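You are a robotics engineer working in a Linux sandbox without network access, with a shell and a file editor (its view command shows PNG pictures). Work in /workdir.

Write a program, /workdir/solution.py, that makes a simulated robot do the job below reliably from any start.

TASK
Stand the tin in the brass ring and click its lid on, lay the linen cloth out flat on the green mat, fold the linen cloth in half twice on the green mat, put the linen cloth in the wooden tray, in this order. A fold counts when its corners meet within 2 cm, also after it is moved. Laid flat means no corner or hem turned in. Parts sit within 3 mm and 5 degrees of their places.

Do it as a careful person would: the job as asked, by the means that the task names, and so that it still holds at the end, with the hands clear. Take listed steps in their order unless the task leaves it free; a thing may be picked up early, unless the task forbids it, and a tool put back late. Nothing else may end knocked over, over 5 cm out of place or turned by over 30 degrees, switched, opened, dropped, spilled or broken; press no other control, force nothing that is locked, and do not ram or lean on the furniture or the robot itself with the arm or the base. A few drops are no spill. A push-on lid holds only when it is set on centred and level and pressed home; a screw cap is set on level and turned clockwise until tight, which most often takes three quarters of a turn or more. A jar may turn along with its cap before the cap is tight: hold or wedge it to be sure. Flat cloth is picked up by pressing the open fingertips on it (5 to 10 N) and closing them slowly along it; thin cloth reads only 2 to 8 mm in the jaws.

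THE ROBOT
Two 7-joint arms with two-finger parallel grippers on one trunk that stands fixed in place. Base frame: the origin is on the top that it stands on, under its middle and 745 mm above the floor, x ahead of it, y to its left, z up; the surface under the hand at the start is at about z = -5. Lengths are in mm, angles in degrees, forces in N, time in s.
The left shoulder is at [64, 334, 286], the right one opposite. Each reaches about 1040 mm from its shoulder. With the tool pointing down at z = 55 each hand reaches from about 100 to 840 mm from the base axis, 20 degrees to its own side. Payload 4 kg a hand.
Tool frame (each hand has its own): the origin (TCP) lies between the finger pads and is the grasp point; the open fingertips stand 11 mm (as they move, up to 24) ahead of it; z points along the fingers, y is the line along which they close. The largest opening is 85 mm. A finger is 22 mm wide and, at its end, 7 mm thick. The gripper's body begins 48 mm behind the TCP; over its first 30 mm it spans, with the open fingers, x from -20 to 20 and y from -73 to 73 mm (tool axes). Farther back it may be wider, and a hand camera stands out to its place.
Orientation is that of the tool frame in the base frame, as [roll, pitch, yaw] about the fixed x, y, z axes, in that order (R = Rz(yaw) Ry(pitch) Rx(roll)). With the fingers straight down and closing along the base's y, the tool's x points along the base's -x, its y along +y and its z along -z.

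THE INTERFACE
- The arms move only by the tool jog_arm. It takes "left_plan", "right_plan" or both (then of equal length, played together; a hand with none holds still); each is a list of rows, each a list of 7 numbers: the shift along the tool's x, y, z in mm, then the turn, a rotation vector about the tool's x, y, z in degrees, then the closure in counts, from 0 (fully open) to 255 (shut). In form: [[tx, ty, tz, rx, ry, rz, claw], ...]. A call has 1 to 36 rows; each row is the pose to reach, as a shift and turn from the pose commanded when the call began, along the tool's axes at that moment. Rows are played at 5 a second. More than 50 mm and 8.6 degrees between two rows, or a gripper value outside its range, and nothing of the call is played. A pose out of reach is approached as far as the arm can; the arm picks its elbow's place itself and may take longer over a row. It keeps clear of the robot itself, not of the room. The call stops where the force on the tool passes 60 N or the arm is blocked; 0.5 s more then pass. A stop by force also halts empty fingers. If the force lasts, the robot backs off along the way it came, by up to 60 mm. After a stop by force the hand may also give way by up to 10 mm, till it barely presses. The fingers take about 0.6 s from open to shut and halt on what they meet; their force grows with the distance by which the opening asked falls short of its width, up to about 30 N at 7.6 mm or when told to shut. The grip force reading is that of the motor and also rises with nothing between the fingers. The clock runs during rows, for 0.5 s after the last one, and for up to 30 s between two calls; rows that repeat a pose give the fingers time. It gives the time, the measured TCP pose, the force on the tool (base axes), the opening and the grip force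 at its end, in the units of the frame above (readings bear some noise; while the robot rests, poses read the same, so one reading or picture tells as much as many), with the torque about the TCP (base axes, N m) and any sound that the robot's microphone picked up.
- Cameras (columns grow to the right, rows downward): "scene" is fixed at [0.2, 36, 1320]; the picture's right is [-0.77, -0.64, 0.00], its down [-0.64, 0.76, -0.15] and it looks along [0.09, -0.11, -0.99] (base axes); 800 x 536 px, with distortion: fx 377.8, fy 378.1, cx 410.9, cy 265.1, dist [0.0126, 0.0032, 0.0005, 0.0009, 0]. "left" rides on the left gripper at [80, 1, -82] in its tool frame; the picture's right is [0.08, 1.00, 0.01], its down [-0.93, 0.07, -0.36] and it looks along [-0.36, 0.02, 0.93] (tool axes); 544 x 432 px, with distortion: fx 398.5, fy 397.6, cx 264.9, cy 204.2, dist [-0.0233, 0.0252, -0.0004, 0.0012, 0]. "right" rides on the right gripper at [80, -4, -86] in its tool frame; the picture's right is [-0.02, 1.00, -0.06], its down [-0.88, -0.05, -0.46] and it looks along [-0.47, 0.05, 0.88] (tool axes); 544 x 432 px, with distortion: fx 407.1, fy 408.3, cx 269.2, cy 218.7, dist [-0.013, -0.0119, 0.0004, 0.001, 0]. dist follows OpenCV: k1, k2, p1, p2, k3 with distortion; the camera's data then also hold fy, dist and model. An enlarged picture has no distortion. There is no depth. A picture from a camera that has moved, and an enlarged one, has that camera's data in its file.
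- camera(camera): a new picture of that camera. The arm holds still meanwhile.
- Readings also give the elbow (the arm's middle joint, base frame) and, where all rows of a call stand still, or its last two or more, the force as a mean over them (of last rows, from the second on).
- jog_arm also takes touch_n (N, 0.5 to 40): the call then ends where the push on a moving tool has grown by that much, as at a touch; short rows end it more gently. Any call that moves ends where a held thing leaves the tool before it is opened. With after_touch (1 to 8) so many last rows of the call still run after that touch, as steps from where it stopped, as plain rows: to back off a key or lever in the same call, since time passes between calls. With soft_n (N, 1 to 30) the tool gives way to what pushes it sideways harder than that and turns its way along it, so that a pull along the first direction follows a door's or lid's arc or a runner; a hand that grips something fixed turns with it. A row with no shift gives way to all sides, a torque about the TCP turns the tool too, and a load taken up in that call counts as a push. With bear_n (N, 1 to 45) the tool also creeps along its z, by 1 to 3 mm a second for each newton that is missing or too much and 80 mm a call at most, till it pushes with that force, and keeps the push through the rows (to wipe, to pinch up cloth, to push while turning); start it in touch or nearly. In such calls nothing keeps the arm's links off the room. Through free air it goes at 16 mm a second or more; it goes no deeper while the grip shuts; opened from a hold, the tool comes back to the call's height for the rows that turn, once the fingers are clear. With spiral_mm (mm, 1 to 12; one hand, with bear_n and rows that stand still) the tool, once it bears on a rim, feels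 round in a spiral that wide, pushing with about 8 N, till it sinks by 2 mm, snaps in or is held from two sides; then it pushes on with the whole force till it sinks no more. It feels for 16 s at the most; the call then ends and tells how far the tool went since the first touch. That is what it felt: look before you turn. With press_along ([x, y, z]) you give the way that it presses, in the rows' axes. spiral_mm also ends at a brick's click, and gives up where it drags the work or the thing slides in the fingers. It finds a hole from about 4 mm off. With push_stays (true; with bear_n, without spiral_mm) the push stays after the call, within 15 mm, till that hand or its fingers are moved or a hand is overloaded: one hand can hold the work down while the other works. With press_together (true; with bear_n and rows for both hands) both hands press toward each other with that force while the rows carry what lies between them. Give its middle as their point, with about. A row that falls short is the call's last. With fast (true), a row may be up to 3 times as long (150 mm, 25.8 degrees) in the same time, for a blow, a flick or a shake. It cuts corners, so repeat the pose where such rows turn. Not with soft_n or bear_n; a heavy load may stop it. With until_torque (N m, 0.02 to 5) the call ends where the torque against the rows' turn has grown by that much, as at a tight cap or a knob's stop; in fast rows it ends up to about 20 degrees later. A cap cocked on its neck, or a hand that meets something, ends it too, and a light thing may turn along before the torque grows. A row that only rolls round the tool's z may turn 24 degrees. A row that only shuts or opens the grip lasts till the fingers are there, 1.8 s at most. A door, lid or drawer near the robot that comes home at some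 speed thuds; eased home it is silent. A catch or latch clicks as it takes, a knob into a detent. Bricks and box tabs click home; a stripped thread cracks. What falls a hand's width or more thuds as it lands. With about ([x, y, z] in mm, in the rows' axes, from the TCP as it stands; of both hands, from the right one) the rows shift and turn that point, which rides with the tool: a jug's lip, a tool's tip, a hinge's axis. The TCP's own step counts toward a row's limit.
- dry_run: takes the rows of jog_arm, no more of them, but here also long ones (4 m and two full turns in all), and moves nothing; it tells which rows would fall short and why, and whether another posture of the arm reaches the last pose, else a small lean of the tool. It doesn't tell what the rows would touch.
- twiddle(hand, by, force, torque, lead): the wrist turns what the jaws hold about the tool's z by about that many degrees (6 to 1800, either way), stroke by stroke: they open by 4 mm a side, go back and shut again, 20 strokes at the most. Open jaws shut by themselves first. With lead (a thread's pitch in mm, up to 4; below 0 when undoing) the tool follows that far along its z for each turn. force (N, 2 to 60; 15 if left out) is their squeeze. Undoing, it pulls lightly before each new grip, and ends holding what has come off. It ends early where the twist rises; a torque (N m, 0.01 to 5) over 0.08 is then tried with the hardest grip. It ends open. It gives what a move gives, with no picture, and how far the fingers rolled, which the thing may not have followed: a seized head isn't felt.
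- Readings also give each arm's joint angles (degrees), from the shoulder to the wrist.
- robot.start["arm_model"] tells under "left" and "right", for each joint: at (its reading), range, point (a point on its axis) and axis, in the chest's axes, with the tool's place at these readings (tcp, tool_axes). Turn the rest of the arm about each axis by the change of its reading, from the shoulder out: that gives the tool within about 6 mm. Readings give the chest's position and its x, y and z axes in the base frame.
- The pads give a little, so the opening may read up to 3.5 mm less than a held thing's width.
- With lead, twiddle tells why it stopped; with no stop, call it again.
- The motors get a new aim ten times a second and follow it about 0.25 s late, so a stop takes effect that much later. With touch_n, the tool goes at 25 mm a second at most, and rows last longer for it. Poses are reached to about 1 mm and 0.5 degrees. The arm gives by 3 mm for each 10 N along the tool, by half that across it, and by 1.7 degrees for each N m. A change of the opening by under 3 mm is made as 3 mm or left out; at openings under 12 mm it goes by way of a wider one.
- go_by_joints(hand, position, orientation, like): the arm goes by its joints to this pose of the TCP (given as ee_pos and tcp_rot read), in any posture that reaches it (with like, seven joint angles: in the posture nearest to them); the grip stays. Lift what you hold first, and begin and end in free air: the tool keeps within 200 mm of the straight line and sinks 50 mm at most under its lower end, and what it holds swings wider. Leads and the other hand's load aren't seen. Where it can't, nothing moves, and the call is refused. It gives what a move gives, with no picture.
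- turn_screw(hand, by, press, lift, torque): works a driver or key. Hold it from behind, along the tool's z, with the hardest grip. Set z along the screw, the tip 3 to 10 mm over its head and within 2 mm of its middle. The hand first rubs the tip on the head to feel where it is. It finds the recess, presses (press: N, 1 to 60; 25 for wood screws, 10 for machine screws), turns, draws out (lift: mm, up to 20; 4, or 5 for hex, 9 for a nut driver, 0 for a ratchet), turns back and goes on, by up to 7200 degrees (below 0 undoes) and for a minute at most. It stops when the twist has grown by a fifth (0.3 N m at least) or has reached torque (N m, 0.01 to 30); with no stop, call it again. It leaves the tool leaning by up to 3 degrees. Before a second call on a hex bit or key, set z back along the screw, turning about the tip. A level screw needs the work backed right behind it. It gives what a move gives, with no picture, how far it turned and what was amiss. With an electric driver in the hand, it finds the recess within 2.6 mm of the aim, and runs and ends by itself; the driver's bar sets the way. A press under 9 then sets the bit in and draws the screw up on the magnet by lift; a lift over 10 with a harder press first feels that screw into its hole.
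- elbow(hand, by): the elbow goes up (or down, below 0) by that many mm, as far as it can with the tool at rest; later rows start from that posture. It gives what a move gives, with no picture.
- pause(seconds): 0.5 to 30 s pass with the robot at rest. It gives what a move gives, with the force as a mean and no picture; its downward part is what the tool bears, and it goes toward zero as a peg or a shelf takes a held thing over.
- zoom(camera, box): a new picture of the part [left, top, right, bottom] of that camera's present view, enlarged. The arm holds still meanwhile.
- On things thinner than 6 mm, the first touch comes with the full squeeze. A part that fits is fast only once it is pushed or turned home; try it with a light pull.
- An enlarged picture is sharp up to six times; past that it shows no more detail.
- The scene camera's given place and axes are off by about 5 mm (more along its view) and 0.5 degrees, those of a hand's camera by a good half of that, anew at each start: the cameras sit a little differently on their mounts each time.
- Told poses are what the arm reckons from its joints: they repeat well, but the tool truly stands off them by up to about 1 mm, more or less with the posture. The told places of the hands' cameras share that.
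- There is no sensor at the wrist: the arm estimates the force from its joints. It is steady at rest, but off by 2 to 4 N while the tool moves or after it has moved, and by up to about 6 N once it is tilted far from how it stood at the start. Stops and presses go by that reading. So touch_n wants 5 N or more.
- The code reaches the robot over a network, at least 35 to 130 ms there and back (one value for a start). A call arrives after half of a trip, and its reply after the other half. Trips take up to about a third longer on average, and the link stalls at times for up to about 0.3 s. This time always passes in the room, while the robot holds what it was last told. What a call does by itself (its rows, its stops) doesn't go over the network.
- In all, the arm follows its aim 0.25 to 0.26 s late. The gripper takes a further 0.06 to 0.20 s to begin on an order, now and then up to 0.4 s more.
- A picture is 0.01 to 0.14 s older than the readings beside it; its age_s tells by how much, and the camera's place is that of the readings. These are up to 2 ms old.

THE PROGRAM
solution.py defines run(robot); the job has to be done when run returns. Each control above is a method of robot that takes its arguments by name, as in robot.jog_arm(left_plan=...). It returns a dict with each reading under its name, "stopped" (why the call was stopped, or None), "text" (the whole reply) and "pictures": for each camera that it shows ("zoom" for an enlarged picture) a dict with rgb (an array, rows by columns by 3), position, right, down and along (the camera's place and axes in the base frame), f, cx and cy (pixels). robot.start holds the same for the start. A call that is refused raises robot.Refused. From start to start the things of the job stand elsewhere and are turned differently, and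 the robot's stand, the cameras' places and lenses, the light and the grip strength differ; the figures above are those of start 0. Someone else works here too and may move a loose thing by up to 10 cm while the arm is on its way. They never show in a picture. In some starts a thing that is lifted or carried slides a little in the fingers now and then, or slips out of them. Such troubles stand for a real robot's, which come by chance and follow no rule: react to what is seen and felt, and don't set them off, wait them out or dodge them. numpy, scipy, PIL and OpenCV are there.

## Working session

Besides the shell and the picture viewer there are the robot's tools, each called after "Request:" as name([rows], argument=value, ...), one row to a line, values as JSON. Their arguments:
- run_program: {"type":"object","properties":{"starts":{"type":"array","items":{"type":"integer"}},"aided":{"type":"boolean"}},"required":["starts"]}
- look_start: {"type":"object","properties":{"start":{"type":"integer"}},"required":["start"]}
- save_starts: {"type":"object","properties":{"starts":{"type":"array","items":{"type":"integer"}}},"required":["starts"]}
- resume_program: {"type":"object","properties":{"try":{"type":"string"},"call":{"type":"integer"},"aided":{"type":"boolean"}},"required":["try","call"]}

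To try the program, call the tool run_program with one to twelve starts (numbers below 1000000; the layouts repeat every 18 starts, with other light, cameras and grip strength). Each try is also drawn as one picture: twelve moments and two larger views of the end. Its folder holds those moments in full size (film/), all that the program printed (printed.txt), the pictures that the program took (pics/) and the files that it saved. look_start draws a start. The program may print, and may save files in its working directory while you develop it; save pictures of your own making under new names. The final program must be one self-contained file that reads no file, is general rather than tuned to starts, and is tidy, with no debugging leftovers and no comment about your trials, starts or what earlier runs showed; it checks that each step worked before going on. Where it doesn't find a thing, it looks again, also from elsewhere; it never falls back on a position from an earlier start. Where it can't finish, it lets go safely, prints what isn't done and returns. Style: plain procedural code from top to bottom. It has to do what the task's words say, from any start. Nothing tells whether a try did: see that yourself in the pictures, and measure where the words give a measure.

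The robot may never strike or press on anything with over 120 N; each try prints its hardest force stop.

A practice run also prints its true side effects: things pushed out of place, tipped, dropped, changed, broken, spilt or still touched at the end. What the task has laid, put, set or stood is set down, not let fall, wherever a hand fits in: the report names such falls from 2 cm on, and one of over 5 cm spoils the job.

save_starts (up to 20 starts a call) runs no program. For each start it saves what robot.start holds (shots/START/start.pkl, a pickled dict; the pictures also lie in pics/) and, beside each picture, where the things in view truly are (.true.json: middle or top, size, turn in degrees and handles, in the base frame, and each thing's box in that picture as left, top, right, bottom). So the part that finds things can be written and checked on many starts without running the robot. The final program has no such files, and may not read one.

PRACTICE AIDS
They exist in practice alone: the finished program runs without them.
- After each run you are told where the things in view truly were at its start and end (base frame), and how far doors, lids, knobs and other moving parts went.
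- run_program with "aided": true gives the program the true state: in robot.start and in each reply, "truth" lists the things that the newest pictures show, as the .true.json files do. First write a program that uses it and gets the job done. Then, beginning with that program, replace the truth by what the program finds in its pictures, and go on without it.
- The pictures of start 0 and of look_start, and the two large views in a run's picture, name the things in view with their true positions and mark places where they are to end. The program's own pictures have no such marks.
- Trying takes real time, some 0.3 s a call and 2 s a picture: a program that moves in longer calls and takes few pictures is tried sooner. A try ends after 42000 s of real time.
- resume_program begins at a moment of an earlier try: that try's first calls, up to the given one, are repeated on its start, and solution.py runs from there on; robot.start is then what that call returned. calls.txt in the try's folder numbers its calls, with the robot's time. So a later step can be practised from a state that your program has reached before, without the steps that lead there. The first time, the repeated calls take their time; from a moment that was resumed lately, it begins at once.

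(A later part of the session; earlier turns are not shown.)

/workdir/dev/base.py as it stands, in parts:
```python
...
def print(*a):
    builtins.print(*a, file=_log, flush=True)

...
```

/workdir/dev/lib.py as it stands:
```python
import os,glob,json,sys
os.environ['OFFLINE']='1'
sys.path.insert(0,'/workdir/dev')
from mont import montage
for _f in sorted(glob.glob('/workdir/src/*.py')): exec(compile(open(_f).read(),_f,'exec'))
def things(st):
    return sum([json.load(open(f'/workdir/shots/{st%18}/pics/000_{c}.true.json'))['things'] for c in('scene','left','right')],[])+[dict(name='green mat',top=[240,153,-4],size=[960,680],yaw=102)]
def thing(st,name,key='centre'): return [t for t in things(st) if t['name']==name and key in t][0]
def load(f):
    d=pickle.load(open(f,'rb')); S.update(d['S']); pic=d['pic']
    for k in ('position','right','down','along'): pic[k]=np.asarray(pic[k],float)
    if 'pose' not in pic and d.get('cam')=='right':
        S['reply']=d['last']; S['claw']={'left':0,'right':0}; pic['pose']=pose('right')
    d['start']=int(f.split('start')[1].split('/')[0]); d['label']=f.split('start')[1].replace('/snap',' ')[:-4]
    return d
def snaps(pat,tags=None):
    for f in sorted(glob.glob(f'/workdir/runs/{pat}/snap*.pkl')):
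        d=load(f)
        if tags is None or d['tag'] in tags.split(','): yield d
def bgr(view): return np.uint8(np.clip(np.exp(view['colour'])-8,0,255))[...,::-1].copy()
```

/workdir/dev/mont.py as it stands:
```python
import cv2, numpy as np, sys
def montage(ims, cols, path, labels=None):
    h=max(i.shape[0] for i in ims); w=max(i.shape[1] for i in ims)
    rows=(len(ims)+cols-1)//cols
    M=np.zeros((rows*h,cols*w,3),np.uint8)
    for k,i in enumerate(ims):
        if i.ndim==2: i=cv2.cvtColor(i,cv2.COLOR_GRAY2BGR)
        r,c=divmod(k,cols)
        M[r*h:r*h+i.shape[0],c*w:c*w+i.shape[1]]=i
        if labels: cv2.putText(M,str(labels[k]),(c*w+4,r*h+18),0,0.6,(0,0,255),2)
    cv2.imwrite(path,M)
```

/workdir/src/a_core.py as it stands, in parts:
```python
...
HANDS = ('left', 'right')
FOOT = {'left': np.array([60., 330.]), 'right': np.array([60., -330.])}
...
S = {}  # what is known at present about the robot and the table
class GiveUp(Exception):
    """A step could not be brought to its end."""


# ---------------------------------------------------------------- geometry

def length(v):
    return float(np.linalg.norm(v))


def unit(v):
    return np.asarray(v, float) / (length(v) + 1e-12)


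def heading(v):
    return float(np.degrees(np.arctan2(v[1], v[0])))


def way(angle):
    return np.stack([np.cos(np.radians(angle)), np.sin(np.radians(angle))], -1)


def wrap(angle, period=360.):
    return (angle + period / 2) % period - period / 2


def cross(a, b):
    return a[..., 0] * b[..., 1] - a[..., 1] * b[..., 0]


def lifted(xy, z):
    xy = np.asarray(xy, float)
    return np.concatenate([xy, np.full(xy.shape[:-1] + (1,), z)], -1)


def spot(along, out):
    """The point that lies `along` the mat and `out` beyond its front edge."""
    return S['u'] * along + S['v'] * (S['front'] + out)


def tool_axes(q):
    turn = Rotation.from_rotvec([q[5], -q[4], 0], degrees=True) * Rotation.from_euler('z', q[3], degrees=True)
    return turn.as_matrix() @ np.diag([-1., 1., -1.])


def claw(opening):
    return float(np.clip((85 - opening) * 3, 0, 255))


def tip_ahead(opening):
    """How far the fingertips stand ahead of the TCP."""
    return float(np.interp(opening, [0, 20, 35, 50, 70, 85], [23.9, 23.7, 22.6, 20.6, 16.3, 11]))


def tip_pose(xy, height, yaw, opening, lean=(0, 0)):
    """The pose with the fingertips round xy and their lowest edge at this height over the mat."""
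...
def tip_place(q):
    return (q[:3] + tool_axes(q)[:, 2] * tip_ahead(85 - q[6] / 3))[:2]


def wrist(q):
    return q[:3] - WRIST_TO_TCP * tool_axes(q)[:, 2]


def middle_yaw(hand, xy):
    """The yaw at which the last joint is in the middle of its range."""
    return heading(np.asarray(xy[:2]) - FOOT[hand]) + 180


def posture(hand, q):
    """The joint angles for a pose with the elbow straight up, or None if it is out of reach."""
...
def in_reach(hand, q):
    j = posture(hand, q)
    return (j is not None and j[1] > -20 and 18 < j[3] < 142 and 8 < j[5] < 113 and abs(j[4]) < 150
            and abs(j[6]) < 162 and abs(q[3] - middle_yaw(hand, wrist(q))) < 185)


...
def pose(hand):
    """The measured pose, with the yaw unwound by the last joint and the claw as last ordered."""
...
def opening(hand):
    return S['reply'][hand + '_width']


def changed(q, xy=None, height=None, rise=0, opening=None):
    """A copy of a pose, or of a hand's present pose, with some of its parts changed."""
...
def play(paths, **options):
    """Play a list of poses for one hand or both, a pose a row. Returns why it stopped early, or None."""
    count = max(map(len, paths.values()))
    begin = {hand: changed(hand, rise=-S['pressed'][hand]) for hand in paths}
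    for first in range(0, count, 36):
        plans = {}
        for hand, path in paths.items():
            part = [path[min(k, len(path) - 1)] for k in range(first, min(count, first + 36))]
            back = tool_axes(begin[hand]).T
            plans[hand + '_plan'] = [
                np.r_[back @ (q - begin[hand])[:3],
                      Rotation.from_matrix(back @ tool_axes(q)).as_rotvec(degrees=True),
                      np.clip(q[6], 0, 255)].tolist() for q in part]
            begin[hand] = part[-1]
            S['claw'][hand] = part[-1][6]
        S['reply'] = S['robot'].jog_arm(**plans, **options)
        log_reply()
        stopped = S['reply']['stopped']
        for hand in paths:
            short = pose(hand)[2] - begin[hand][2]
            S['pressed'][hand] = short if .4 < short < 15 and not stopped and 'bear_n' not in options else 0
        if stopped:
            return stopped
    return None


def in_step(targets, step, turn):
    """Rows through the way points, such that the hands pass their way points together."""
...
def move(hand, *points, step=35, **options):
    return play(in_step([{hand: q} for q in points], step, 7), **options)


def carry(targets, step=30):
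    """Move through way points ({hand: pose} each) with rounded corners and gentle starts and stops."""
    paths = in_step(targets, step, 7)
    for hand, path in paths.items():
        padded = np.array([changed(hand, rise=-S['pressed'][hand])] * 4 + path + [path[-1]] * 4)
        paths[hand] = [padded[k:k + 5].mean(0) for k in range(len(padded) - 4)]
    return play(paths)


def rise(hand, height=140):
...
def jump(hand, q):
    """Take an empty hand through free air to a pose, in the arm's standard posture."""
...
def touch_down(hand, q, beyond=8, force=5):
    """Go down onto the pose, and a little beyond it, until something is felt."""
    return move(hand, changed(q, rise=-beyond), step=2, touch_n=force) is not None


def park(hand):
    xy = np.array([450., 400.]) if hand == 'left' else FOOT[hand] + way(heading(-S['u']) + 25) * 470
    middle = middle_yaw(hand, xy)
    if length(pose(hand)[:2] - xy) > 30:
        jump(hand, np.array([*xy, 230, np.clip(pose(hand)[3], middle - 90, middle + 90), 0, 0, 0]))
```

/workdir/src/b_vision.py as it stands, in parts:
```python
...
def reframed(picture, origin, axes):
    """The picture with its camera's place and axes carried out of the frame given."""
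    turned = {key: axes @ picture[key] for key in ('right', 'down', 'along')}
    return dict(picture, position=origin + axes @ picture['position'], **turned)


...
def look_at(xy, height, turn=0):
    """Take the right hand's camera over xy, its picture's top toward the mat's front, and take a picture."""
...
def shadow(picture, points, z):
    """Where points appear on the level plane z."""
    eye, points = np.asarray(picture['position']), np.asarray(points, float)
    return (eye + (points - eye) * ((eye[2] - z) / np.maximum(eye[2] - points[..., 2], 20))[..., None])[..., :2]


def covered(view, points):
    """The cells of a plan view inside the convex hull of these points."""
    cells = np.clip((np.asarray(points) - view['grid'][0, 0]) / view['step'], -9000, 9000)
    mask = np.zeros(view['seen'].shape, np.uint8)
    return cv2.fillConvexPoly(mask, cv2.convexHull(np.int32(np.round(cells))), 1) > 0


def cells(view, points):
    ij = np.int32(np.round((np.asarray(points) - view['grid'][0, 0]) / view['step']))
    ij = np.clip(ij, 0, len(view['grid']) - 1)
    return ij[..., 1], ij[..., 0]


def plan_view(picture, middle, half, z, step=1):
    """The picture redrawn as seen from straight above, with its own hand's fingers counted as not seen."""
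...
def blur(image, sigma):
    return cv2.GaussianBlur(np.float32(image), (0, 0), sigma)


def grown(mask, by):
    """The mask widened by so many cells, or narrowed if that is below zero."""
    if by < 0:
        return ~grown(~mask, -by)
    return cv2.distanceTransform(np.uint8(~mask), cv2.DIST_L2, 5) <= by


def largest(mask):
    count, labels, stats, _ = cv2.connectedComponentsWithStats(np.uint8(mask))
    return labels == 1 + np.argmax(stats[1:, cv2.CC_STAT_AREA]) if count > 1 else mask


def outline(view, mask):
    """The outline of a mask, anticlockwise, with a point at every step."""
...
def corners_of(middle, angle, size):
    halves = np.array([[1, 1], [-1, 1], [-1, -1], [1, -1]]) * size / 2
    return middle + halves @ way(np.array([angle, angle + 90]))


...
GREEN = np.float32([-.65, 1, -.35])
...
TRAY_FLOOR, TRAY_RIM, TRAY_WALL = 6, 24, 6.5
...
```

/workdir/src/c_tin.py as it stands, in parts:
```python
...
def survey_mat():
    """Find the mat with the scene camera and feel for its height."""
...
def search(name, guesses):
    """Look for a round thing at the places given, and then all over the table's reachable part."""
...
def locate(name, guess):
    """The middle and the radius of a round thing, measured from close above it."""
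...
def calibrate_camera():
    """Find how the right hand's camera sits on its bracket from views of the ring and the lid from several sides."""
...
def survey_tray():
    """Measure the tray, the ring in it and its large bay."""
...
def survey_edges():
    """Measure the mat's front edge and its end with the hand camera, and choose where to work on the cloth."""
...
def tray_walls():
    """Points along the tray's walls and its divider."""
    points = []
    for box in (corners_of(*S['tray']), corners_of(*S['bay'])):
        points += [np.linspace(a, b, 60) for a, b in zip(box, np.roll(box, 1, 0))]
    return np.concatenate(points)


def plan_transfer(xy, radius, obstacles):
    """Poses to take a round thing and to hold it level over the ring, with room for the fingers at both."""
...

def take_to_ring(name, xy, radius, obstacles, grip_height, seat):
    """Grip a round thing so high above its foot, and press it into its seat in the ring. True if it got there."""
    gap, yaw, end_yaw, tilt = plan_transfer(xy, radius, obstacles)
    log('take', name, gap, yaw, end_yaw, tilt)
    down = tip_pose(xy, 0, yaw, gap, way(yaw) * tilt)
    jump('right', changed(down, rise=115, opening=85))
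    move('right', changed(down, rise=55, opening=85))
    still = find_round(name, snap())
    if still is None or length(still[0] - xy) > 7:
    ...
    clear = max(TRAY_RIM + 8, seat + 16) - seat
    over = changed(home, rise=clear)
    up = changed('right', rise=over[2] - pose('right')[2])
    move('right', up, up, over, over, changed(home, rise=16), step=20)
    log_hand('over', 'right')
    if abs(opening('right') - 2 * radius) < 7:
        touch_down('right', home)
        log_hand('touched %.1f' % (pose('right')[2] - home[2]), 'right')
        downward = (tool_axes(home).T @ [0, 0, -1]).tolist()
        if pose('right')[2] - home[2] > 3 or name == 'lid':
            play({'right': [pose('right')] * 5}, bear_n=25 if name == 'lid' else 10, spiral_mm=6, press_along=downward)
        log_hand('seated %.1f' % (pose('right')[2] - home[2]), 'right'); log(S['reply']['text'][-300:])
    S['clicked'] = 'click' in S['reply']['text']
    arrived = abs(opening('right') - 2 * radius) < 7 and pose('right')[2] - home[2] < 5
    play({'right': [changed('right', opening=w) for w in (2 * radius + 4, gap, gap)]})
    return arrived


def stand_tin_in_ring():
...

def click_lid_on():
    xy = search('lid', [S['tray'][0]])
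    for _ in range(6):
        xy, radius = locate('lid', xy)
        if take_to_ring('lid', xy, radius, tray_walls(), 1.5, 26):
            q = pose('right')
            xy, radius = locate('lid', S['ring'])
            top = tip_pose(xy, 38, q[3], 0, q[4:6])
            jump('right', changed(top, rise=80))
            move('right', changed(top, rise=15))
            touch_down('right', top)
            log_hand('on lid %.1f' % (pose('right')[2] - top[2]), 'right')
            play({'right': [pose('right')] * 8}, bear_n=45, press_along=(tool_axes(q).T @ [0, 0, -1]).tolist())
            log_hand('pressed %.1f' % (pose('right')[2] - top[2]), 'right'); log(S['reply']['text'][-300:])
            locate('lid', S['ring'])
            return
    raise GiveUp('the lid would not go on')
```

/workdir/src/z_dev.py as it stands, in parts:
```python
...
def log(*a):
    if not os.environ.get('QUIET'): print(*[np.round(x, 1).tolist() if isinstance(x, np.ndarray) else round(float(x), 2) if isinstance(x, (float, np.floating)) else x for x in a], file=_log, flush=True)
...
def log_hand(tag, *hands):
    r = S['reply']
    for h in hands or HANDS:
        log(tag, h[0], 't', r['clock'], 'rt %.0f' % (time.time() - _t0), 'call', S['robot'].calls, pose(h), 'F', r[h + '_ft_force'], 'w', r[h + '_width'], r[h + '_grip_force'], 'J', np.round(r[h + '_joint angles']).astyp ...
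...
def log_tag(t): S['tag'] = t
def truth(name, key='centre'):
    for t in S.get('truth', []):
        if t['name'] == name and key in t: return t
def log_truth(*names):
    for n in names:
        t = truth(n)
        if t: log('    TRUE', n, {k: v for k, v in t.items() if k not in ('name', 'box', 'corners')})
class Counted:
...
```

View /workdir/out/m1.png

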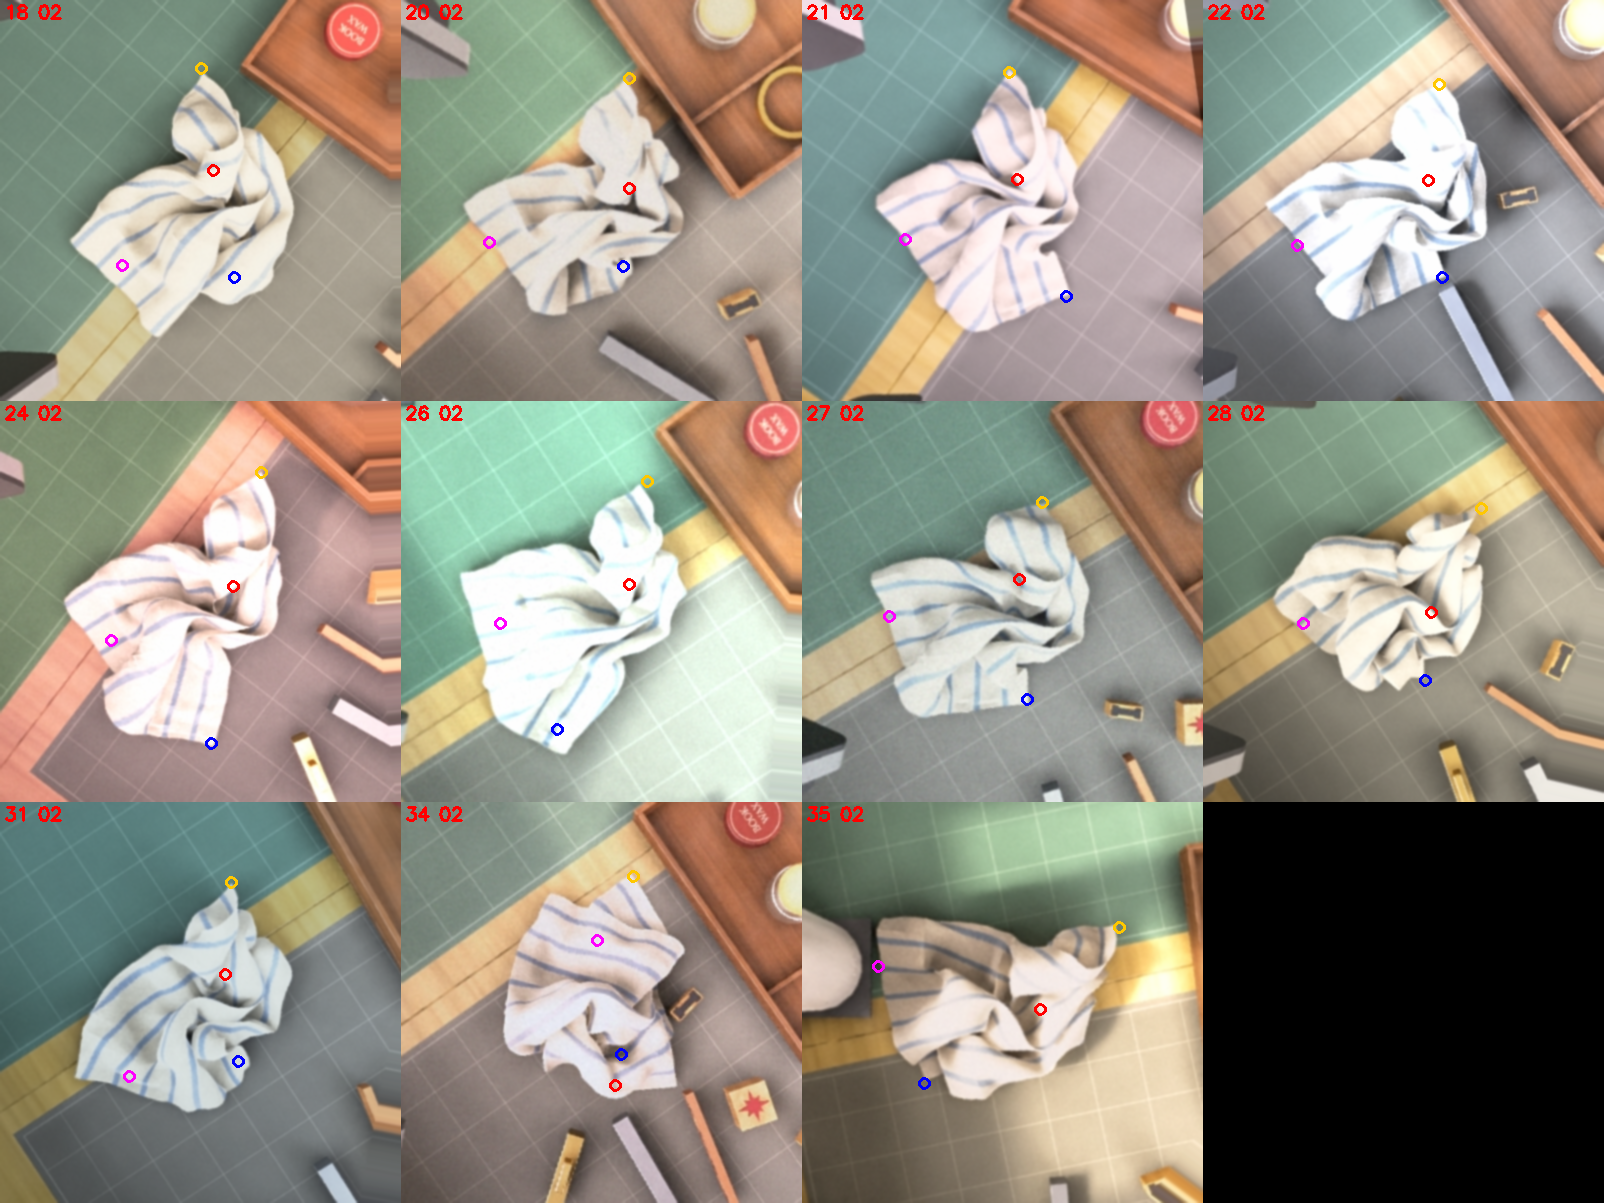

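```bash
cd /workdir; python3 - <<'E'
p='src/a_core.py'; s=open(p).read()
s=s.replace('''    """A step could not be brought to its end."""
''','''    """A step could not be brought to its end."""


class Mishap(Exception):
    """The cloth slipped or came to lie badly, so that the work on it has to begin again."""
''').replace("abs(j[6]) < 162","abs(j[6]) < 168")
s=s.replace("""        stopped = S['reply']['stopped']
""","""        stopped = S['reply']['stopped']
        S['heard'] += str(S['reply'].get('heard', ''))
""")
s=s.replace("""        paths[hand] = [padded[k:k + 5].mean(0) for k in range(len(padded) - 4)]
    return play(paths)
""","""        paths[hand] = [padded[k:k + 5].mean(0) for k in range(len(padded) - 4)]
    if play(paths):
        raise Mishap('a move with the cloth was stopped')
""")
open(p,'w').write(s)
p='src/c_tin.py'; s=open(p).read()
s=s.replace("""        downward = (tool_axes(home).T @ [0, 0, -1]).tolist()
        if pose('right')[2] - home[2] > 3 or name == 'lid':
            play({'right': [pose('right')] * 5}, bear_n=25 if name == 'lid' else 10, spiral_mm=6, press_along=downward)
        log_hand('seated %.1f' % (pose('right')[2] - home[2]), 'right'); log(S['reply']['text'][-300:])
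    S['clicked'] = 'click' in S['reply']['text']
    arrived = abs(opening('right') - 2 * radius) < 7 and pose('right')[2] - home[2] < 5
""","""        if pose('right')[2] - home[2] > 4:
            press(8, spiral_mm=7)
            log_hand('seated %.1f' % (pose('right')[2] - home[2]), 'right')
    arrived = abs(opening('right') - 2 * radius) < 7
""").replace("def take_to_ring","""def press(force, **options):
    q = pose('right')
    play({'right': [q] * 8}, bear_n=force, press_along=(tool_axes(q).T @ [0, 0, -1]).tolist(), **options)


def take_to_ring""")
a=s.index("def click_lid_on")
s=s[:a]+'''def click_lid_on():
    xy, radius = locate('lid', search('lid', [S['tray'][0]]))
    seat, S['heard'] = TRAY_FLOOR + .79 * radius, ''
    for _ in range(6):
        if length(xy - S['ring']) > 3:
            take_to_ring('lid', xy, radius, tray_walls(), 1.5, seat)
        else:
            _, _, yaw, tilt = plan_transfer(xy, radius, tray_walls())
            top = tip_pose(xy, seat + 11, yaw, 0, way(yaw) * tilt)
            jump('right', changed(top, rise=80))
            move('right', changed(top, rise=18))
            touch_down('right', top)
            for force in (15, 30, 45):
                if 'snap' not in S['heard']:
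                    press(force)
                    log_hand('pressed %.1f' % (pose('right')[2] - top[2]), 'right')
            if 'snap' in S['heard']:
                return
        xy = locate('lid', S['ring'])[0]
    raise GiveUp('the lid would not click on')


'''
open(p,'w').write(s)
E
cat > src/d_clothsee.py <<'E'
# ---------------------------------------------------------------- seeing the cloth

def circle(middle, radius, z):
    return lifted(np.asarray(middle) + radius * way(np.arange(0, 360, 20)), z)


def open_mat(view):
    """The cells of a plan view in which nothing but the mat or the cloth can show."""
    z0, picture = S['z0'], view['picture']
    free = covered(view, [spot(along, out) for along in (S['end'], S['far end']) for out in (0, S['back'] - S['front'])])
    tray = corners_of(*S['tray'])
    hiding = [[lifted(tray, z0), lifted(tray, z0 + TRAY_RIM + 2)],
              [circle([0, 0], 58, z0), circle([-60, 0], 58, z0), circle([10, 0], 62, z0 + 90), circle([-30, 0], 40, 350)]]
    hiding += [[circle(foot, 76, z0), circle(foot, 62, 330)] for foot in FOOT.values()]
    for body in hiding:
        free &= ~covered(view, shadow(picture, np.vstack(body), z0))
    return grown(free & view['seen'], -4)


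def find_stripes(picture, middle):
    """Points on the cloth's blue stripes, wherever it lies, or None."""
    view = plan_view(picture, middle, 400, S['z0'] + 12)
    blue = blur(view['colour'][..., 2] - view['colour'][..., 0], 1)
    light = view['colour'][..., 2]
    thin = cv2.morphologyEx(blue, cv2.MORPH_TOPHAT, cv2.getStructuringElement(cv2.MORPH_ELLIPSE, (13, 13)))
    dark = cv2.morphologyEx(view['colour'][..., 0], cv2.MORPH_BLACKHAT, np.ones((13, 13)))
    stripes = grown(view['seen'], -8) & (thin > .06) & (dark > .06) & (light > np.median(light[view['seen']]) + .05)
    stripes &= cv2.morphologyEx(light, cv2.MORPH_BLACKHAT, np.ones((13, 13))) < 2 * thin
    density = blur(stripes, 35)
    if density.max() < .02:
        return None
    labels = ndimage.label(grown(stripes & (blur(stripes, 5) > .12), 22))[0]
    return view['grid'][stripes & (labels == np.argmax(np.bincount(labels[stripes])[1:]) + 1)]


def find_cloth(picture, middle):
    """The cloth's shape where it lies on the open mat, or None."""
    view = plan_view(picture, middle, 400, S['z0'] + 2)
    free = open_mat(view)
    green = blur(view['colour'] @ GREEN, .6)
    top = np.percentile(green[free], 90)
    values, cut = np.clip(green[free], top - .45, top), top - .12
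    for _ in range(8):
        if not (values < cut).any():
            return None
        cut = (np.median(values[values < cut]) + np.median(values[values >= cut])) / 2
    pale = grown(grown(free & (green < cut), -2), 2)
    core = largest(grown(pale, -7))
    if core.sum() < 3000:
        return None
    mask = ndimage.binary_fill_holes(largest(pale & grown(core, 30)))
    edge = outline(view, mask)
    blue = blur(view['colour'][..., 2] - view['colour'][..., 0], 1.2)
    slope = (cv2.Sobel(blue, cv2.CV_32F, 1, 0) + 1j * cv2.Sobel(blue, cv2.CV_32F, 0, 1)) * grown(mask, -4)
    cloth = dict(view, mask=mask, edge=edge, hidden=~grown(free, -3)[cells(view, edge)],
                 middle=view['grid'][mask].mean(0), stripes=-slope ** 2)
    cloth['tips'] = find_tips(cloth)
    return cloth


def fit_line(points):
    """A line through points: its middle, its direction and the points' mean distance from it."""
    middle = points.mean(0)
    _, spread, axes = np.linalg.svd(points - middle, full_matrices=False)
    return middle, axes[0] * np.sign(axes[0] @ (points[-1] - points[0]) + 1e-9), spread[1] / np.sqrt(len(points))


def crossing(first, second):
    return first[0] + first[1] * cross(second[0] - first[0], second[1]) / (cross(first[1], second[1]) + 1e-9)


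def find_tips(cloth):
    """The points of the outline, each with a measure of how much it looks like one of the cloth's own corners."""
    edge, count = cloth['edge'], len(cloth['edge'])

    def bend(near, far):
        before, after = np.roll(edge, near, 0) - np.roll(edge, far, 0), np.roll(edge, -far, 0) - np.roll(edge, -near, 0)
        return np.degrees(np.arctan2(cross(before, after), (before * after).sum(1)))

    tips = []
    for i in np.flatnonzero((bend(0, 9) == ndimage.maximum_filter1d(bend(0, 9), 25, mode='wrap')) & (bend(3, 16) > 35)):
        if cloth['hidden'][(i + np.arange(-8, 9)) % count].any():
            continue
        sides = [fit_line(edge[(i + sign * np.arange(4, 34)) % count]) for sign in (1, -1)]
        angle = max((heading(sides[1][1]) - heading(sides[0][1]) + 60) % 360 - 60, 0)
        inner = edge[i] + way(heading(sides[0][1]) + angle / 2) * 12
        stripes = cloth['stripes'][covered(cloth, circle(inner, 30, 0)[:, :2])]
        order = abs(stripes.sum()) / (np.abs(stripes).sum() + 1e-9)
        skew = max(abs(wrap(heading(side[1]) - np.degrees(np.angle(stripes.sum())) / 2, 90)) for side in sides)
        blunt = length(crossing(*sides) - edge[i])
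        faults = [(angle - 90) / 18, skew / 14, max(side[2] for side in sides) / 1.3, max(blunt - 2, 0) / 2.5, (1 - order) / .35]
        tips.append(dict(index=i, at=edge[i], corner=float(np.exp(-np.square(faults).sum() / 2))))
    return tips


def four_sides(cloth):
    """The quadrangle that fits the outline: its corners, and how far the outline strays from its sides and corners."""
    edge = cloth['edge']
    angle = cv2.minAreaRect(np.float32(edge))[2]
    ends = [np.argmax(edge @ way(angle + 45 + 90 * k)) for k in range(4)]
    runs = [edge[(a + np.arange(max((b - a) % len(edge), 20))) % len(edge)][6:-6] for a, b in zip(ends, np.roll(ends, -1))]
    lines = [fit_line(run) for run in runs]
    corners = np.array([crossing(lines[k - 1], lines[k]) for k in range(4)])
    wavy = max(np.abs(cross(run - line[0], line[1])).max() for run, line in zip(runs, lines))
    blunt = max((corners[k] - edge[ends[k]]) @ way(angle + 45 + 90 * k) for k in range(4))
    return corners, wavy, blunt


def side_lengths(corners):
    return np.linalg.norm(np.roll(corners, -1, 0) - corners, axis=1)


def look_at_cloth():
    """The cloth on the mat as seen from above the place of work, or None."""
    park('left')
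    middle = spot(S['work'], -175)
    log_tag('cloth')
    cloth = find_cloth(look_at(middle, 560), middle)
    log_cloth(cloth)
    return cloth


E
cat > src/e_cloth.py <<'E'
# ---------------------------------------------------------------- handling the cloth

PINCH = 42  # the opening from which the fingertips gather a ridge of cloth
HELD = .5  # the jaws read more than this with cloth in them
SIDE = {'left': 1, 'right': -1}
HAND_BALLS = np.array([[0, 0, -60, 48], [0, 35, -60, 32], [0, -35, -60, 32], [85, 0, -90, 32],
                       [55, 0, -160, 50], [0, 0, -250, 50]], float)


def hand_balls(q):
    return q[:3] + HAND_BALLS[:, :3] @ tool_axes(q).T


def usable(hand, q):
    """Whether the arm reaches the pose with its hand clear of the trunk and of both arms' feet."""
    posts = np.array([[15, 0], FOOT['left'], FOOT['right']])
    gaps = np.linalg.norm(hand_balls(q)[:, None, :2] - posts, axis=-1) - HAND_BALLS[:, 3:]
    return gaps.min() > 58 and in_reach(hand, q)


def arms_apart(left, right):
    arms = [np.linspace(FOOT[hand], wrist(q)[:2], 25) for hand, q in zip(HANDS, (left, right))]
    gaps = np.linalg.norm(hand_balls(left)[:, None] - hand_balls(right), axis=-1) - HAND_BALLS[:, 3:] - HAND_BALLS[:, 3]
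    return np.linalg.norm(arms[0][:, None] - arms[1], axis=-1).min() > 135 and gaps.min() > 25


def hold_pose(hand, xy, height, yaw, opening=0, lean=(0, 0)):
    """Like tip_pose, leaning toward the arm's foot or away from it as far as the reach asks."""
    outward = unit(xy - FOOT[hand]) * (1 if length(xy - FOOT[hand]) > 450 else -1)
    for slant in np.arange(0, 40, 1.):
        q = tip_pose(xy, height, yaw, opening, lean + outward * slant)
        joints = posture(hand, q)
        if joints is not None and 24 < joints[3] < 140:
            break
    return q


def pinch_poses(hand, xy, yaw, opening=PINCH):
    """The usable poses with both open fingertips on the mat, for this yaw and for the opposite one."""
    poses = []
    for angle in yaw + 180 * np.arange(-3, 4):
        if abs(angle - middle_yaw(hand, xy)) < 180:
            toward = way(angle) * np.sign(way(angle) @ (FOOT[hand] - xy)) * (1 if length(xy - FOOT[hand]) < 450 else -1)
            leaning = (tip_pose(xy, 0, angle, opening, toward * slant) for slant in range(0, 25, 3))
            poses.append(next((q for q in leaning if usable(hand, q)), None))
    return [q for q in poses if q is not None]


def pair(middle, axis, span, height, turns=(0, 0), lean=0):
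    """Both hands shut, span apart along the axis, the left one at its head and leaning out by `lean`."""
    return {hand: hold_pose(hand, middle + SIDE[hand] * way(axis) * span / 2, height, axis + turn,
                            lean=-way(axis) * lean * (hand == 'left')) for hand, turn in zip(HANDS, turns)}


def set_down(goals):
    """Bring the fingertips down until they touch."""
    for hand in sorted(goals, reverse=True):
        jump(hand, changed(goals[hand], height=135))
    play(in_step([{hand: changed(q, rise=up) for hand, q in goals.items()} for up in (40, 20, 8)], 25, 7))
    for hand, q in goals.items():
        touch_down(hand, q)


def gathering(hand, press=2.4):
    """Rows that press the open fingertips on the cloth and shut them along it."""
    wide = 85 - S['claw'][hand] / 3
    return [changed(hand, rise=tip_ahead(w) - tip_ahead(wide) - press, opening=w)
            for w in (wide, *np.linspace(wide, 13, 5), 0, 0)]


def pinch(goals):
    set_down(goals)
    log_hand('down', *goals)
    play({hand: gathering(hand) for hand in goals})
    log_hand('pinch', *goals)
    if min(map(opening, goals)) < HELD:
        raise Mishap('the fingers got no cloth')


def check_held():
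    log_hand('held')
    if min(map(opening, HANDS)) < HELD:
        raise Mishap('the cloth slipped out of a hand')


def let_go(axis, gap=18):
    """Open both hands a little and draw them off the ends of the ridge that they held."""
    play({hand: [changed(hand, opening=gap)] * 2 for hand in HANDS})
    apart = {hand: changed(hand, pose(hand)[:2] + SIDE[hand] * way(axis) * 28, rise=16) for hand in HANDS}
    play(in_step([apart, {hand: changed(q, height=135) for hand, q in apart.items()}], 18, 7))


def drag_out(hand):
    """Hang the cloth from one hand and lay it down at full length at the place of work."""
    q = pose(hand)
    low, high = (150, 290) if hand == 'right' else (20, 220)
    yaw = np.clip(q[3], low, high)
    begin = tip_place(q)
    path = [(begin, max(q[2] - S['z0'], 50), q[3]), (spot(S['work'] - 40, -190), max(q[2], 150), yaw),
            (spot(S['work'] + 40, -160), 400, yaw), (spot(S['work'] + 230, -150), 400, yaw),
            (spot(S['work'] - 90, -160), 50, yaw), (spot(S['work'] - 130, -160), 16, yaw)]
    carry([{hand: hold_pose(hand, *point)} for point in path], 38)
    play({hand: [changed(hand, opening=50)] * 2})


def put_down():
    """After a mishap, lay down on the mat what is still held."""
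    for _ in range(3):
        holding = [hand for hand in HANDS if S['claw'][hand] > 240 and opening(hand) > HELD]
        log_hand('put down')
        for hand in HANDS:
            if hand not in holding[-1:] and S['claw'][hand] > 200:
                play({hand: [changed(hand, rise=3, opening=40)] * 2})
        for hand in HANDS:
            if holding and hand != holding[-1]:
                park(hand)
        try:
            if holding:
                drag_out(holding[-1])
            return
        except Mishap:
            continue


def tray_room(xy):
    """How far a point lies outside the tray."""
    return -cv2.pointPolygonTest(np.float32(corners_of(*S['tray'])), tuple(map(float, xy)), True)


def fetch_cloth():
    """Find the cloth by its stripes, take it by the end that is nearest to the place of work and draw it there."""
    park('left')
    log_tag('heap')
    for place in (spot(S['end'], -380), spot(S['work'], -200), S['bay'][0], spot(S['end'] - 200, -380)):
        points = find_stripes(look_at(place, 500, -30), place)
        if points is not None and length(points.mean(0) - place) > 110:
            points = find_stripes(look_at(points.mean(0), 500, -30), points.mean(0))
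        if points is not None:
            break
    else:
        raise GiveUp('the cloth was not found')
    middle = points.mean(0)
    goal = spot(S['work'] - 80, -100) + S['dice'].normal(size=2) * 60 * S['fetches']
    S['fetches'] += 1
    for xy in points[np.argsort(np.linalg.norm(points - goal, axis=1))][20::10]:
        xy = xy + unit(middle - xy) * 14
        poses = pinch_poses('right', xy, heading(middle - xy))
        if poses and abs(tray_room(xy)) > 45:
            log('fetch', xy, middle); log_truth('linen cloth')
            pinch({'right': min(poses, key=lambda q: abs(q[3] - 220))})
            return drag_out('right')
    raise GiveUp('the cloth lies out of reach')


def grips_at(cloth, hand, tip, axis):
    """Pinches near a tip with both fingertips on the cloth, as (cost, pose); best is a ridge along the axis."""
    near = cloth['grid'][covered(cloth, circle(tip['at'], 70, 0)[:, :2]) & cloth['mask']]
    near = near[np.argsort(np.linalg.norm(near - tip['at'], axis=1))]
    prints = np.array([[x, y] for x in (-12, 12) for y in (-PINCH / 2 - 11, 0, PINCH / 2 + 11)])
    grips = []
    for turn in (0, 30, -30, 60, -60, 90):
        yaw = axis + turn
        fits = cloth['mask'][cells(cloth, near[:, None] + prints @ way(np.array([yaw, yaw + 90])))].all(1)
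        xy = near[fits.argmax()]
        if fits.any() and min(tray_room(xy + way(yaw + 90) * y) for y in (-34, 0, 34)) > 17:
            grips += [(abs(turn) / 250 + length(xy - tip['at']) / 150 + length(q[4:6]) / 100, q)
                      for q in pinch_poses(hand, xy, yaw)]
    return grips


def choose_pair(cloth):
    """Pinches at the two tips that most likely are the ends of one hem: (poses, whether both look like corners)."""
    edge, count = cloth['edge'], len(cloth['edge'])
    stripes = (blur(cloth['stripes'].real, 10) + 1j * blur(cloth['stripes'].imag, 10))[cells(cloth, edge)]
    along = (np.roll(edge, -10, 0) - np.roll(edge, 10, 0)) @ [1, 1j]
    like_hem = np.exp(-(wrap(np.degrees(np.angle(along) - np.angle(stripes) / 2), 90) / 12) ** 2 / 2)
    pairs = []
    for a in cloth['tips']:
        for b in cloth['tips']:
            apart = length(a['at'] - b['at'])
            if apart < 190:
                continue
            run, first = min(((q['index'] - p['index']) % count, p['index']) for p, q in ((a, b), (b, a)))
            hem = like_hem[(first + np.arange(run)) % count].mean() * np.clip((apart / run - .8) / .15, 0, 1)
            score = min(apart, 320) / 300 * (.5 + 1.5 * hem) + .7 * (a['corner'] + b['corner']) - max(apart - 360, 0) / 60
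            if all(np.linalg.norm(S['let go'] - tip['at'], axis=1).min() < 60 for tip in (a, b)):
                score -= 1
            pairs.append((score + S['dice'].normal() * .05, a, b))
    best = (-9, None, False)
    for score, a, b in sorted(pairs, key=lambda entry: -entry[0]):
        axis = heading(a['at'] - b['at'])
        turn = wrap(heading(S['u']) - axis)
        if score - .4 < best[0] or abs(turn) > 125:
            continue
        right_grips = grips_at(cloth, 'right', b, axis)
        for left_cost, left in grips_at(cloth, 'left', a, axis):
            for right_cost, right in right_grips:
                twist = np.abs([left[3] + turn - 120, right[3] + turn - 190])
                total = score - left_cost - right_cost - abs(turn) / 400 - twist.sum() / 3000
                if total > best[0] and twist.max() < 135 and arms_apart(left, right):
                    best = total, {'left': left, 'right': right}, min(a['corner'], b['corner']) > .25
                    log_pair = (round(score, 2), round(total, 2), a['at'], b['at'], a['corner'], b['corner'], turn)
    if best[1]: log('pair', *log_pair)  # dev
    return best[1:]


def shake_out(cloth):
    """Take the cloth by one tip and lay it down anew."""
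    options = [(tip['corner'] + length(tip['at'] - cloth['middle']) / 200 - cost + S['dice'].normal() * .1, hand, q)
               for tip in cloth['tips'] for hand in HANDS
               for cost, q in grips_at(cloth, hand, tip, heading(tip['at'] - cloth['middle']))]
    if not options:
        return fetch_cloth()
    _, hand, q = max(options, key=lambda option: option[0])
    log('shake', hand, q)
    if hand == 'left':
        park('right')
    pinch({hand: q})
    drag_out(hand)


def spread(goals, by_corners):
    """Hang the cloth from two points, draw it taut between them and lay it down toward the front.

    Held by its corners, it is let go just past the table's edge, where the pinched ridges fall out.
    """
    pinch(goals)
    left, right = tip_place(goals['left']), tip_place(goals['right'])
    middle, span, square = (left + right) / 2, length(left - right) - 6, heading(S['u'])
    axis = square - wrap(square - heading(left - right))
    turns = [goals[hand][3] - axis for hand in HANDS]
    air = spot(S['work'], -200)
    carry([pair(middle, axis, span, 40, turns)]
          + [pair(middle + (air - middle) * t, axis + (square - axis) * t, span, 130 + 210 * min(1, 1.5 * t), turns)
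             for t in np.linspace(0, 1, 7)], 40)
    check_held()
    taut = play(in_step([pair(air, square, min(span + 160, 380), 340, turns)], 2.4, 7), touch_n=5)
    check_held()
    span = length(tip_place(pose('left')) - tip_place(pose('right'))) - 8
    log('span', span, by_corners, bool(taut))
    last = 22 if by_corners and taut and span > 265 else -30
    carry([pair(spot(S['work'], out), square, span, height, turns)
           for out, height in ((-200, 339), (-305, 335), (-295, 300), (last - 50, 45), (last, 14))], 28)
    S['let go'] = np.array([tip_place(pose(hand)) for hand in HANDS])
    let_go(square, 36)


def pull_back(cloth):
    """Press on the two rear corners of a cloth that hangs over the front edge, and slide it onto the mat."""
    inner = cloth['grid'][grown(cloth['mask'], -17)]
    left, right = [inner[np.argmax(inner @ (SIDE[hand] * S['u'] - S['v']))] for hand in HANDS]
    span = length(left - right)
    if span < 190:
        return shake_out(cloth)
    out = min(-np.clip(span + 34, 320, 350) + 3, (left + right) @ S['v'] / 2 - S['front'] - 15)
    log('pull back', left, right, span, out)
    if out < -375:
        return shake_out(cloth)
    ends = pair(spot(S['work'], out), heading(S['u']), span, 0)
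    set_down({hand: tip_pose(xy, 0, ends[hand][3], 0, ends[hand][4:6]) for hand, xy in zip(HANDS, (left, right))})
    play({hand: [changed(hand, rise=-1.5)] * 2 for hand in HANDS})
    log_hand('pressing')
    carry([{hand: changed(hand, ends[hand][:2], rise=-S['pressed'][hand]) for hand in HANDS}], 8)
    log_hand('slid')
    play({hand: [changed(hand, rise=up) for up in (0, 3, 20, 50, 80, 110)] for hand in HANDS})


def flat_corners(cloth):
    """The corners of the cloth if it lies flat and wholly on the mat, else None."""
    corners, wavy, blunt = four_sides(cloth)
    sides = side_lengths(corners)
    skew = abs(length(corners[0] - corners[2]) - length(corners[1] - corners[3]))
    flat = wavy < 4.5 and blunt < 5 and sides.min() > 290 and np.ptp(sides) < 9 and skew < 14
    return corners if flat and not cloth['hidden'].any() else None


def lay_flat():
    for _ in range(30):
        try:
            cloth = look_at_cloth()
            if cloth is None:
                fetch_cloth()
                continue
            corners = flat_corners(cloth)
            if corners is not None:
                S['side'] = side_lengths(corners).mean()
                return corners
            in_front = cloth['edge'] @ S['v'] > S['front'] - 12
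            if (cloth['hidden'] & ~in_front).mean() > .15:
                fetch_cloth()
            elif (cloth['hidden'] & in_front).sum() > 150:
                pull_back(cloth)
            else:
                goals, by_corners = choose_pair(cloth)
                spread(goals, by_corners) if goals else shake_out(cloth)
        except Mishap as mishap:
            log('MISHAP', mishap)
            put_down()
    raise GiveUp('the cloth would not lie flat')


E
cat > src/f_fold.py <<'E'
def across(corners):
    """The two pairs of opposite sides' middles; the pair that lies more along the mat comes first."""
    middles = (corners + np.roll(corners, -1, 0)) / 2
    return sorted((middles[[0, 2]], middles[[1, 3]]), key=lambda ends: -abs(unit(ends[0] - ends[1]) @ S['u']))


def fold_once(corners):
    """Lift the cloth by the middles of two opposite hems and draw it in over the table's edge, which smooths it."""
    right, left = sorted(across(corners)[0], key=lambda xy: xy @ S['u'])
    middle, axis, span, square = (left + right) / 2, heading(left - right), length(left - right) - 26, heading(S['u'])
    pinch({hand: min(pinch_poses(hand, middle + SIDE[hand] * way(axis) * span / 2, axis), key=lambda q: abs(q[3] - axis))
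           for hand in HANDS})
    half, span = S['side'] / 2, span - 2
    for turn in range(0, 31, 3):
        rest = spot(S['work'], -half * np.abs(way(turn)).sum() - 14)
        if abs(square + turn - 90 - middle_yaw('right', rest)) < 160:
            break
    outside, inside = spot(S['work'], 75), spot(S['work'], -110)
    carry([pair(middle, axis, span, 30), pair(middle + S['v'] * 30, square, span, half)], 25)
    check_held()
    carry([pair(outside, square, span, half), pair(outside, square, span, 25)], 25)
    carry([pair(inside + (rest - inside) * t, square + turn * t, span, 12 - 6 * t) for t in np.linspace(0, 1, 5)], 20)
    let_go(square + turn)
    log('FOLD1 turn', turn)
    return four_sides(look_at_cloth())[0]


def fold_again(corners):
    """Lift the folded cloth by the middles of its long sides and draw it in over the table's edge.

    The right hand raises the crease first, so that both layers arch where the left hand then gathers them.
    """
    crease, hems = sorted(across(corners)[1], key=lambda xy: xy @ S['v'])
    axis, square, half = heading(hems - crease), heading(S['u']), S['side'] / 2
    crease, hems = crease + way(axis) * 7, hems - way(axis) * 16
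    middle, span = (crease + hems) / 2, length(hems - crease)
    lean = 14
    left = tip_pose(hems, 0, axis, PINCH, -way(axis) * lean)
    pinch({'right': min(pinch_poses('right', crease, axis), key=lambda q: abs(q[3] - axis))})
    move('right', changed('right', rise=4), hold_pose('right', crease, 25, axis), step=8)
    jump('left', changed(left, left[:2] + way(axis) * 60, height=135))
    move('left', changed(left, left[:2] + way(axis) * 10, rise=45), changed(left, rise=25), changed(left, rise=8), step=20)
    log_peek('left')
    touch_down('left', left)
    play({'left': gathering('left')})
    log_hand('both layers'); log_peek('left')
    outside = spot(S['work'] + 40, 85)
    carry([pair(middle, axis, span, 30, lean=lean), pair(middle, axis, span, half - 5, lean=lean)], 16)
    check_held()
    carry([pair(middle + (outside - middle) * t, axis + (square - axis) * t, span, half - 5, lean=lean)
           for t in np.linspace(0, 1, 9)] + [pair(outside, square, span, 25, lean=lean)], 20)
    carry([pair(spot(S['work'] + 40, out), square, span, height, lean=lean) for out, height in ((-100, 14), (-half - 25, 8))], 20)
    let_go(square)
    log('FOLD2')
    return four_sides(look_at_cloth())[0]


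E
cat > src/y_run.py <<'E'
def wake_up(robot):
    S.update({'robot': robot, 'reply': robot.start, 'z0': 0., 'mount error': np.zeros(6), 'heard': '',
              'claw': {hand: claw(robot.start[hand + '_width']) for hand in HANDS},
              'pressed': {hand: 0 for hand in HANDS},
              'dice': np.random.default_rng(0), 'fetches': 0, 'let go': np.zeros((2, 2))})
    q = pose('right')
    S['mount'] = reframed(robot.start['pictures']['right'], -tool_axes(q).T @ q[:3], tool_axes(q).T)


def run(robot):
    robot = Counted(robot)  # dev
    wake_up(robot)
    survey_mat()
    calibrate_camera()
    survey_tray()
    survey_edges()
    stand_tin_in_ring()
    click_lid_on()
    survey_tray()
    S['work'] = max((corners_of(*S['tray']) @ S['u']).max() + 195, FOOT['right'] @ S['u'] - 50)
    log('WORK', S['work'])
    fold_again(fold_once(lay_flat()))
E
cat >> src/z_dev.py <<'E'
def uv(p): return [round(float(np.dot(p[:2], S['u']) - S['work'])), round(float(np.dot(p[:2], S['v']) - S['front']))] + [round(z - S['z0']) for z in p[2:]]
def log_cloth(cloth):
    t = truth('linen cloth')
    if t: log('CLOTH', t['lies_open'], 'top', round(t['top_z'] - S['z0']), [uv(p) for p in t['own_corners']])
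    if cloth is not None:
        c, wavy, blunt = four_sides(cloth)
        log('   seen', side_lengths(c).round(), 'wavy %.1f blunt %.1f' % (wavy, blunt), 'hidden', cloth['hidden'].sum(), [uv(p) for p in c])
def log_peek(cam):
    S['truth'] = S['robot'].camera(camera=cam).get('truth', []); log_cloth(None)
E
sed -i 's/for _ in range(30):/for _ in range(12):/' src/e_cloth.py
cat > dev/t7.py <<'E'
from lib import *
import lib
ims=[];lab=[]
for d in snaps('020*','heap'):
    c=thing(d['start'],'linen cloth'); pic=d['pic']; m=np.array(c['centre'][:2])
    P=find_stripes(pic,m); V=plan_view(pic,m,200,S['z0']+12,1.5); im=bgr(V)
    if P is not None: im[cells(V,P)]=(0,0,255)
    ims.append(im[::-1].copy()); lab.append(d['label'])
k=0
for d in snaps('006*','free'):
    k+=1
    if k%9: continue
    m=thing(d['start'],'green mat','top'); t=thing(d['start'],'wooden tray')
    S['tray']=(np.array(t['centre'][:2]),t['yaw'],np.array(t['size'][:2])); S['work']=max(S['end']+200,-330)
    S['end']=np.dot(m['top'][:2],S['u'])-480; S['far end']=S['end']+960; S['back']=S['front']-680; S['dice']=np.random.default_rng(0); S['let go']=np.zeros((2,2))
    t0=time.time(); cl=find_cloth(d['pic'],spot(S['work'],-175)); g,bc=choose_pair(cl); print(time.time()-t0, bc, flat_corners(cl))
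    im=bgr(cl); im[cells(cl,cl['edge'])]=(0,0,255)
    for h,q in (g or {}).items():
        for s in (-1,1): im[covered(cl,corners_of(tip_place(q)+s*way(q[3]+90)*24.5,q[3],np.array([22,7])))]=(255,0,0) if h=='left' else (0,0,255)
    ims.append(cv2.resize(im[700:100:-1,100:700],(267,267),interpolation=cv2.INTER_AREA)); lab.append(d['label'])
montage(ims,6,'/workdir/out/m1.png',lab)
E
cd dev; python3 t7.py
```

```text
pair 2.16 1.6 [316.9, 161.2] [542.5, -69.2] 0.02 0.27 -0.4
0.16396617889404297 False None
pair 1.04 0.21 [459.8, -168.2] [241.1, -347.8] 0.01 0.6 83.62
0.3760392665863037 False None
pair 0.75 -0.31 [502.4, -192.8] [339.1, -411.0] 0.04 0.01 74.8
0.6406209468841553 False None
pair 0.93 0.21 [236.8, 78.2] [322.8, -252.3] 0.0 0.0 24.4
0.21682262420654297 False None
pair 1.25 0.36 [86.2, 121.1] [321.3, 236.0] 0.1 0.29 -61.05
0.4036414623260498 False None
pair 1.37 0.49 [537.8, -124.0] [275.2, -244.8] 0.0 0.57 104.3
0.32575321197509766 False None
pair 1.21 0.5 [283.3, -22.3] [489.1, -142.3] 0.81 0.39 -17.77
0.15764808654785156 True None
pair 1.33 0.16 [581.8, -231.3] [276.9, -293.6] 0.15 0.19 109.46
0.2842109203338623 False None
```

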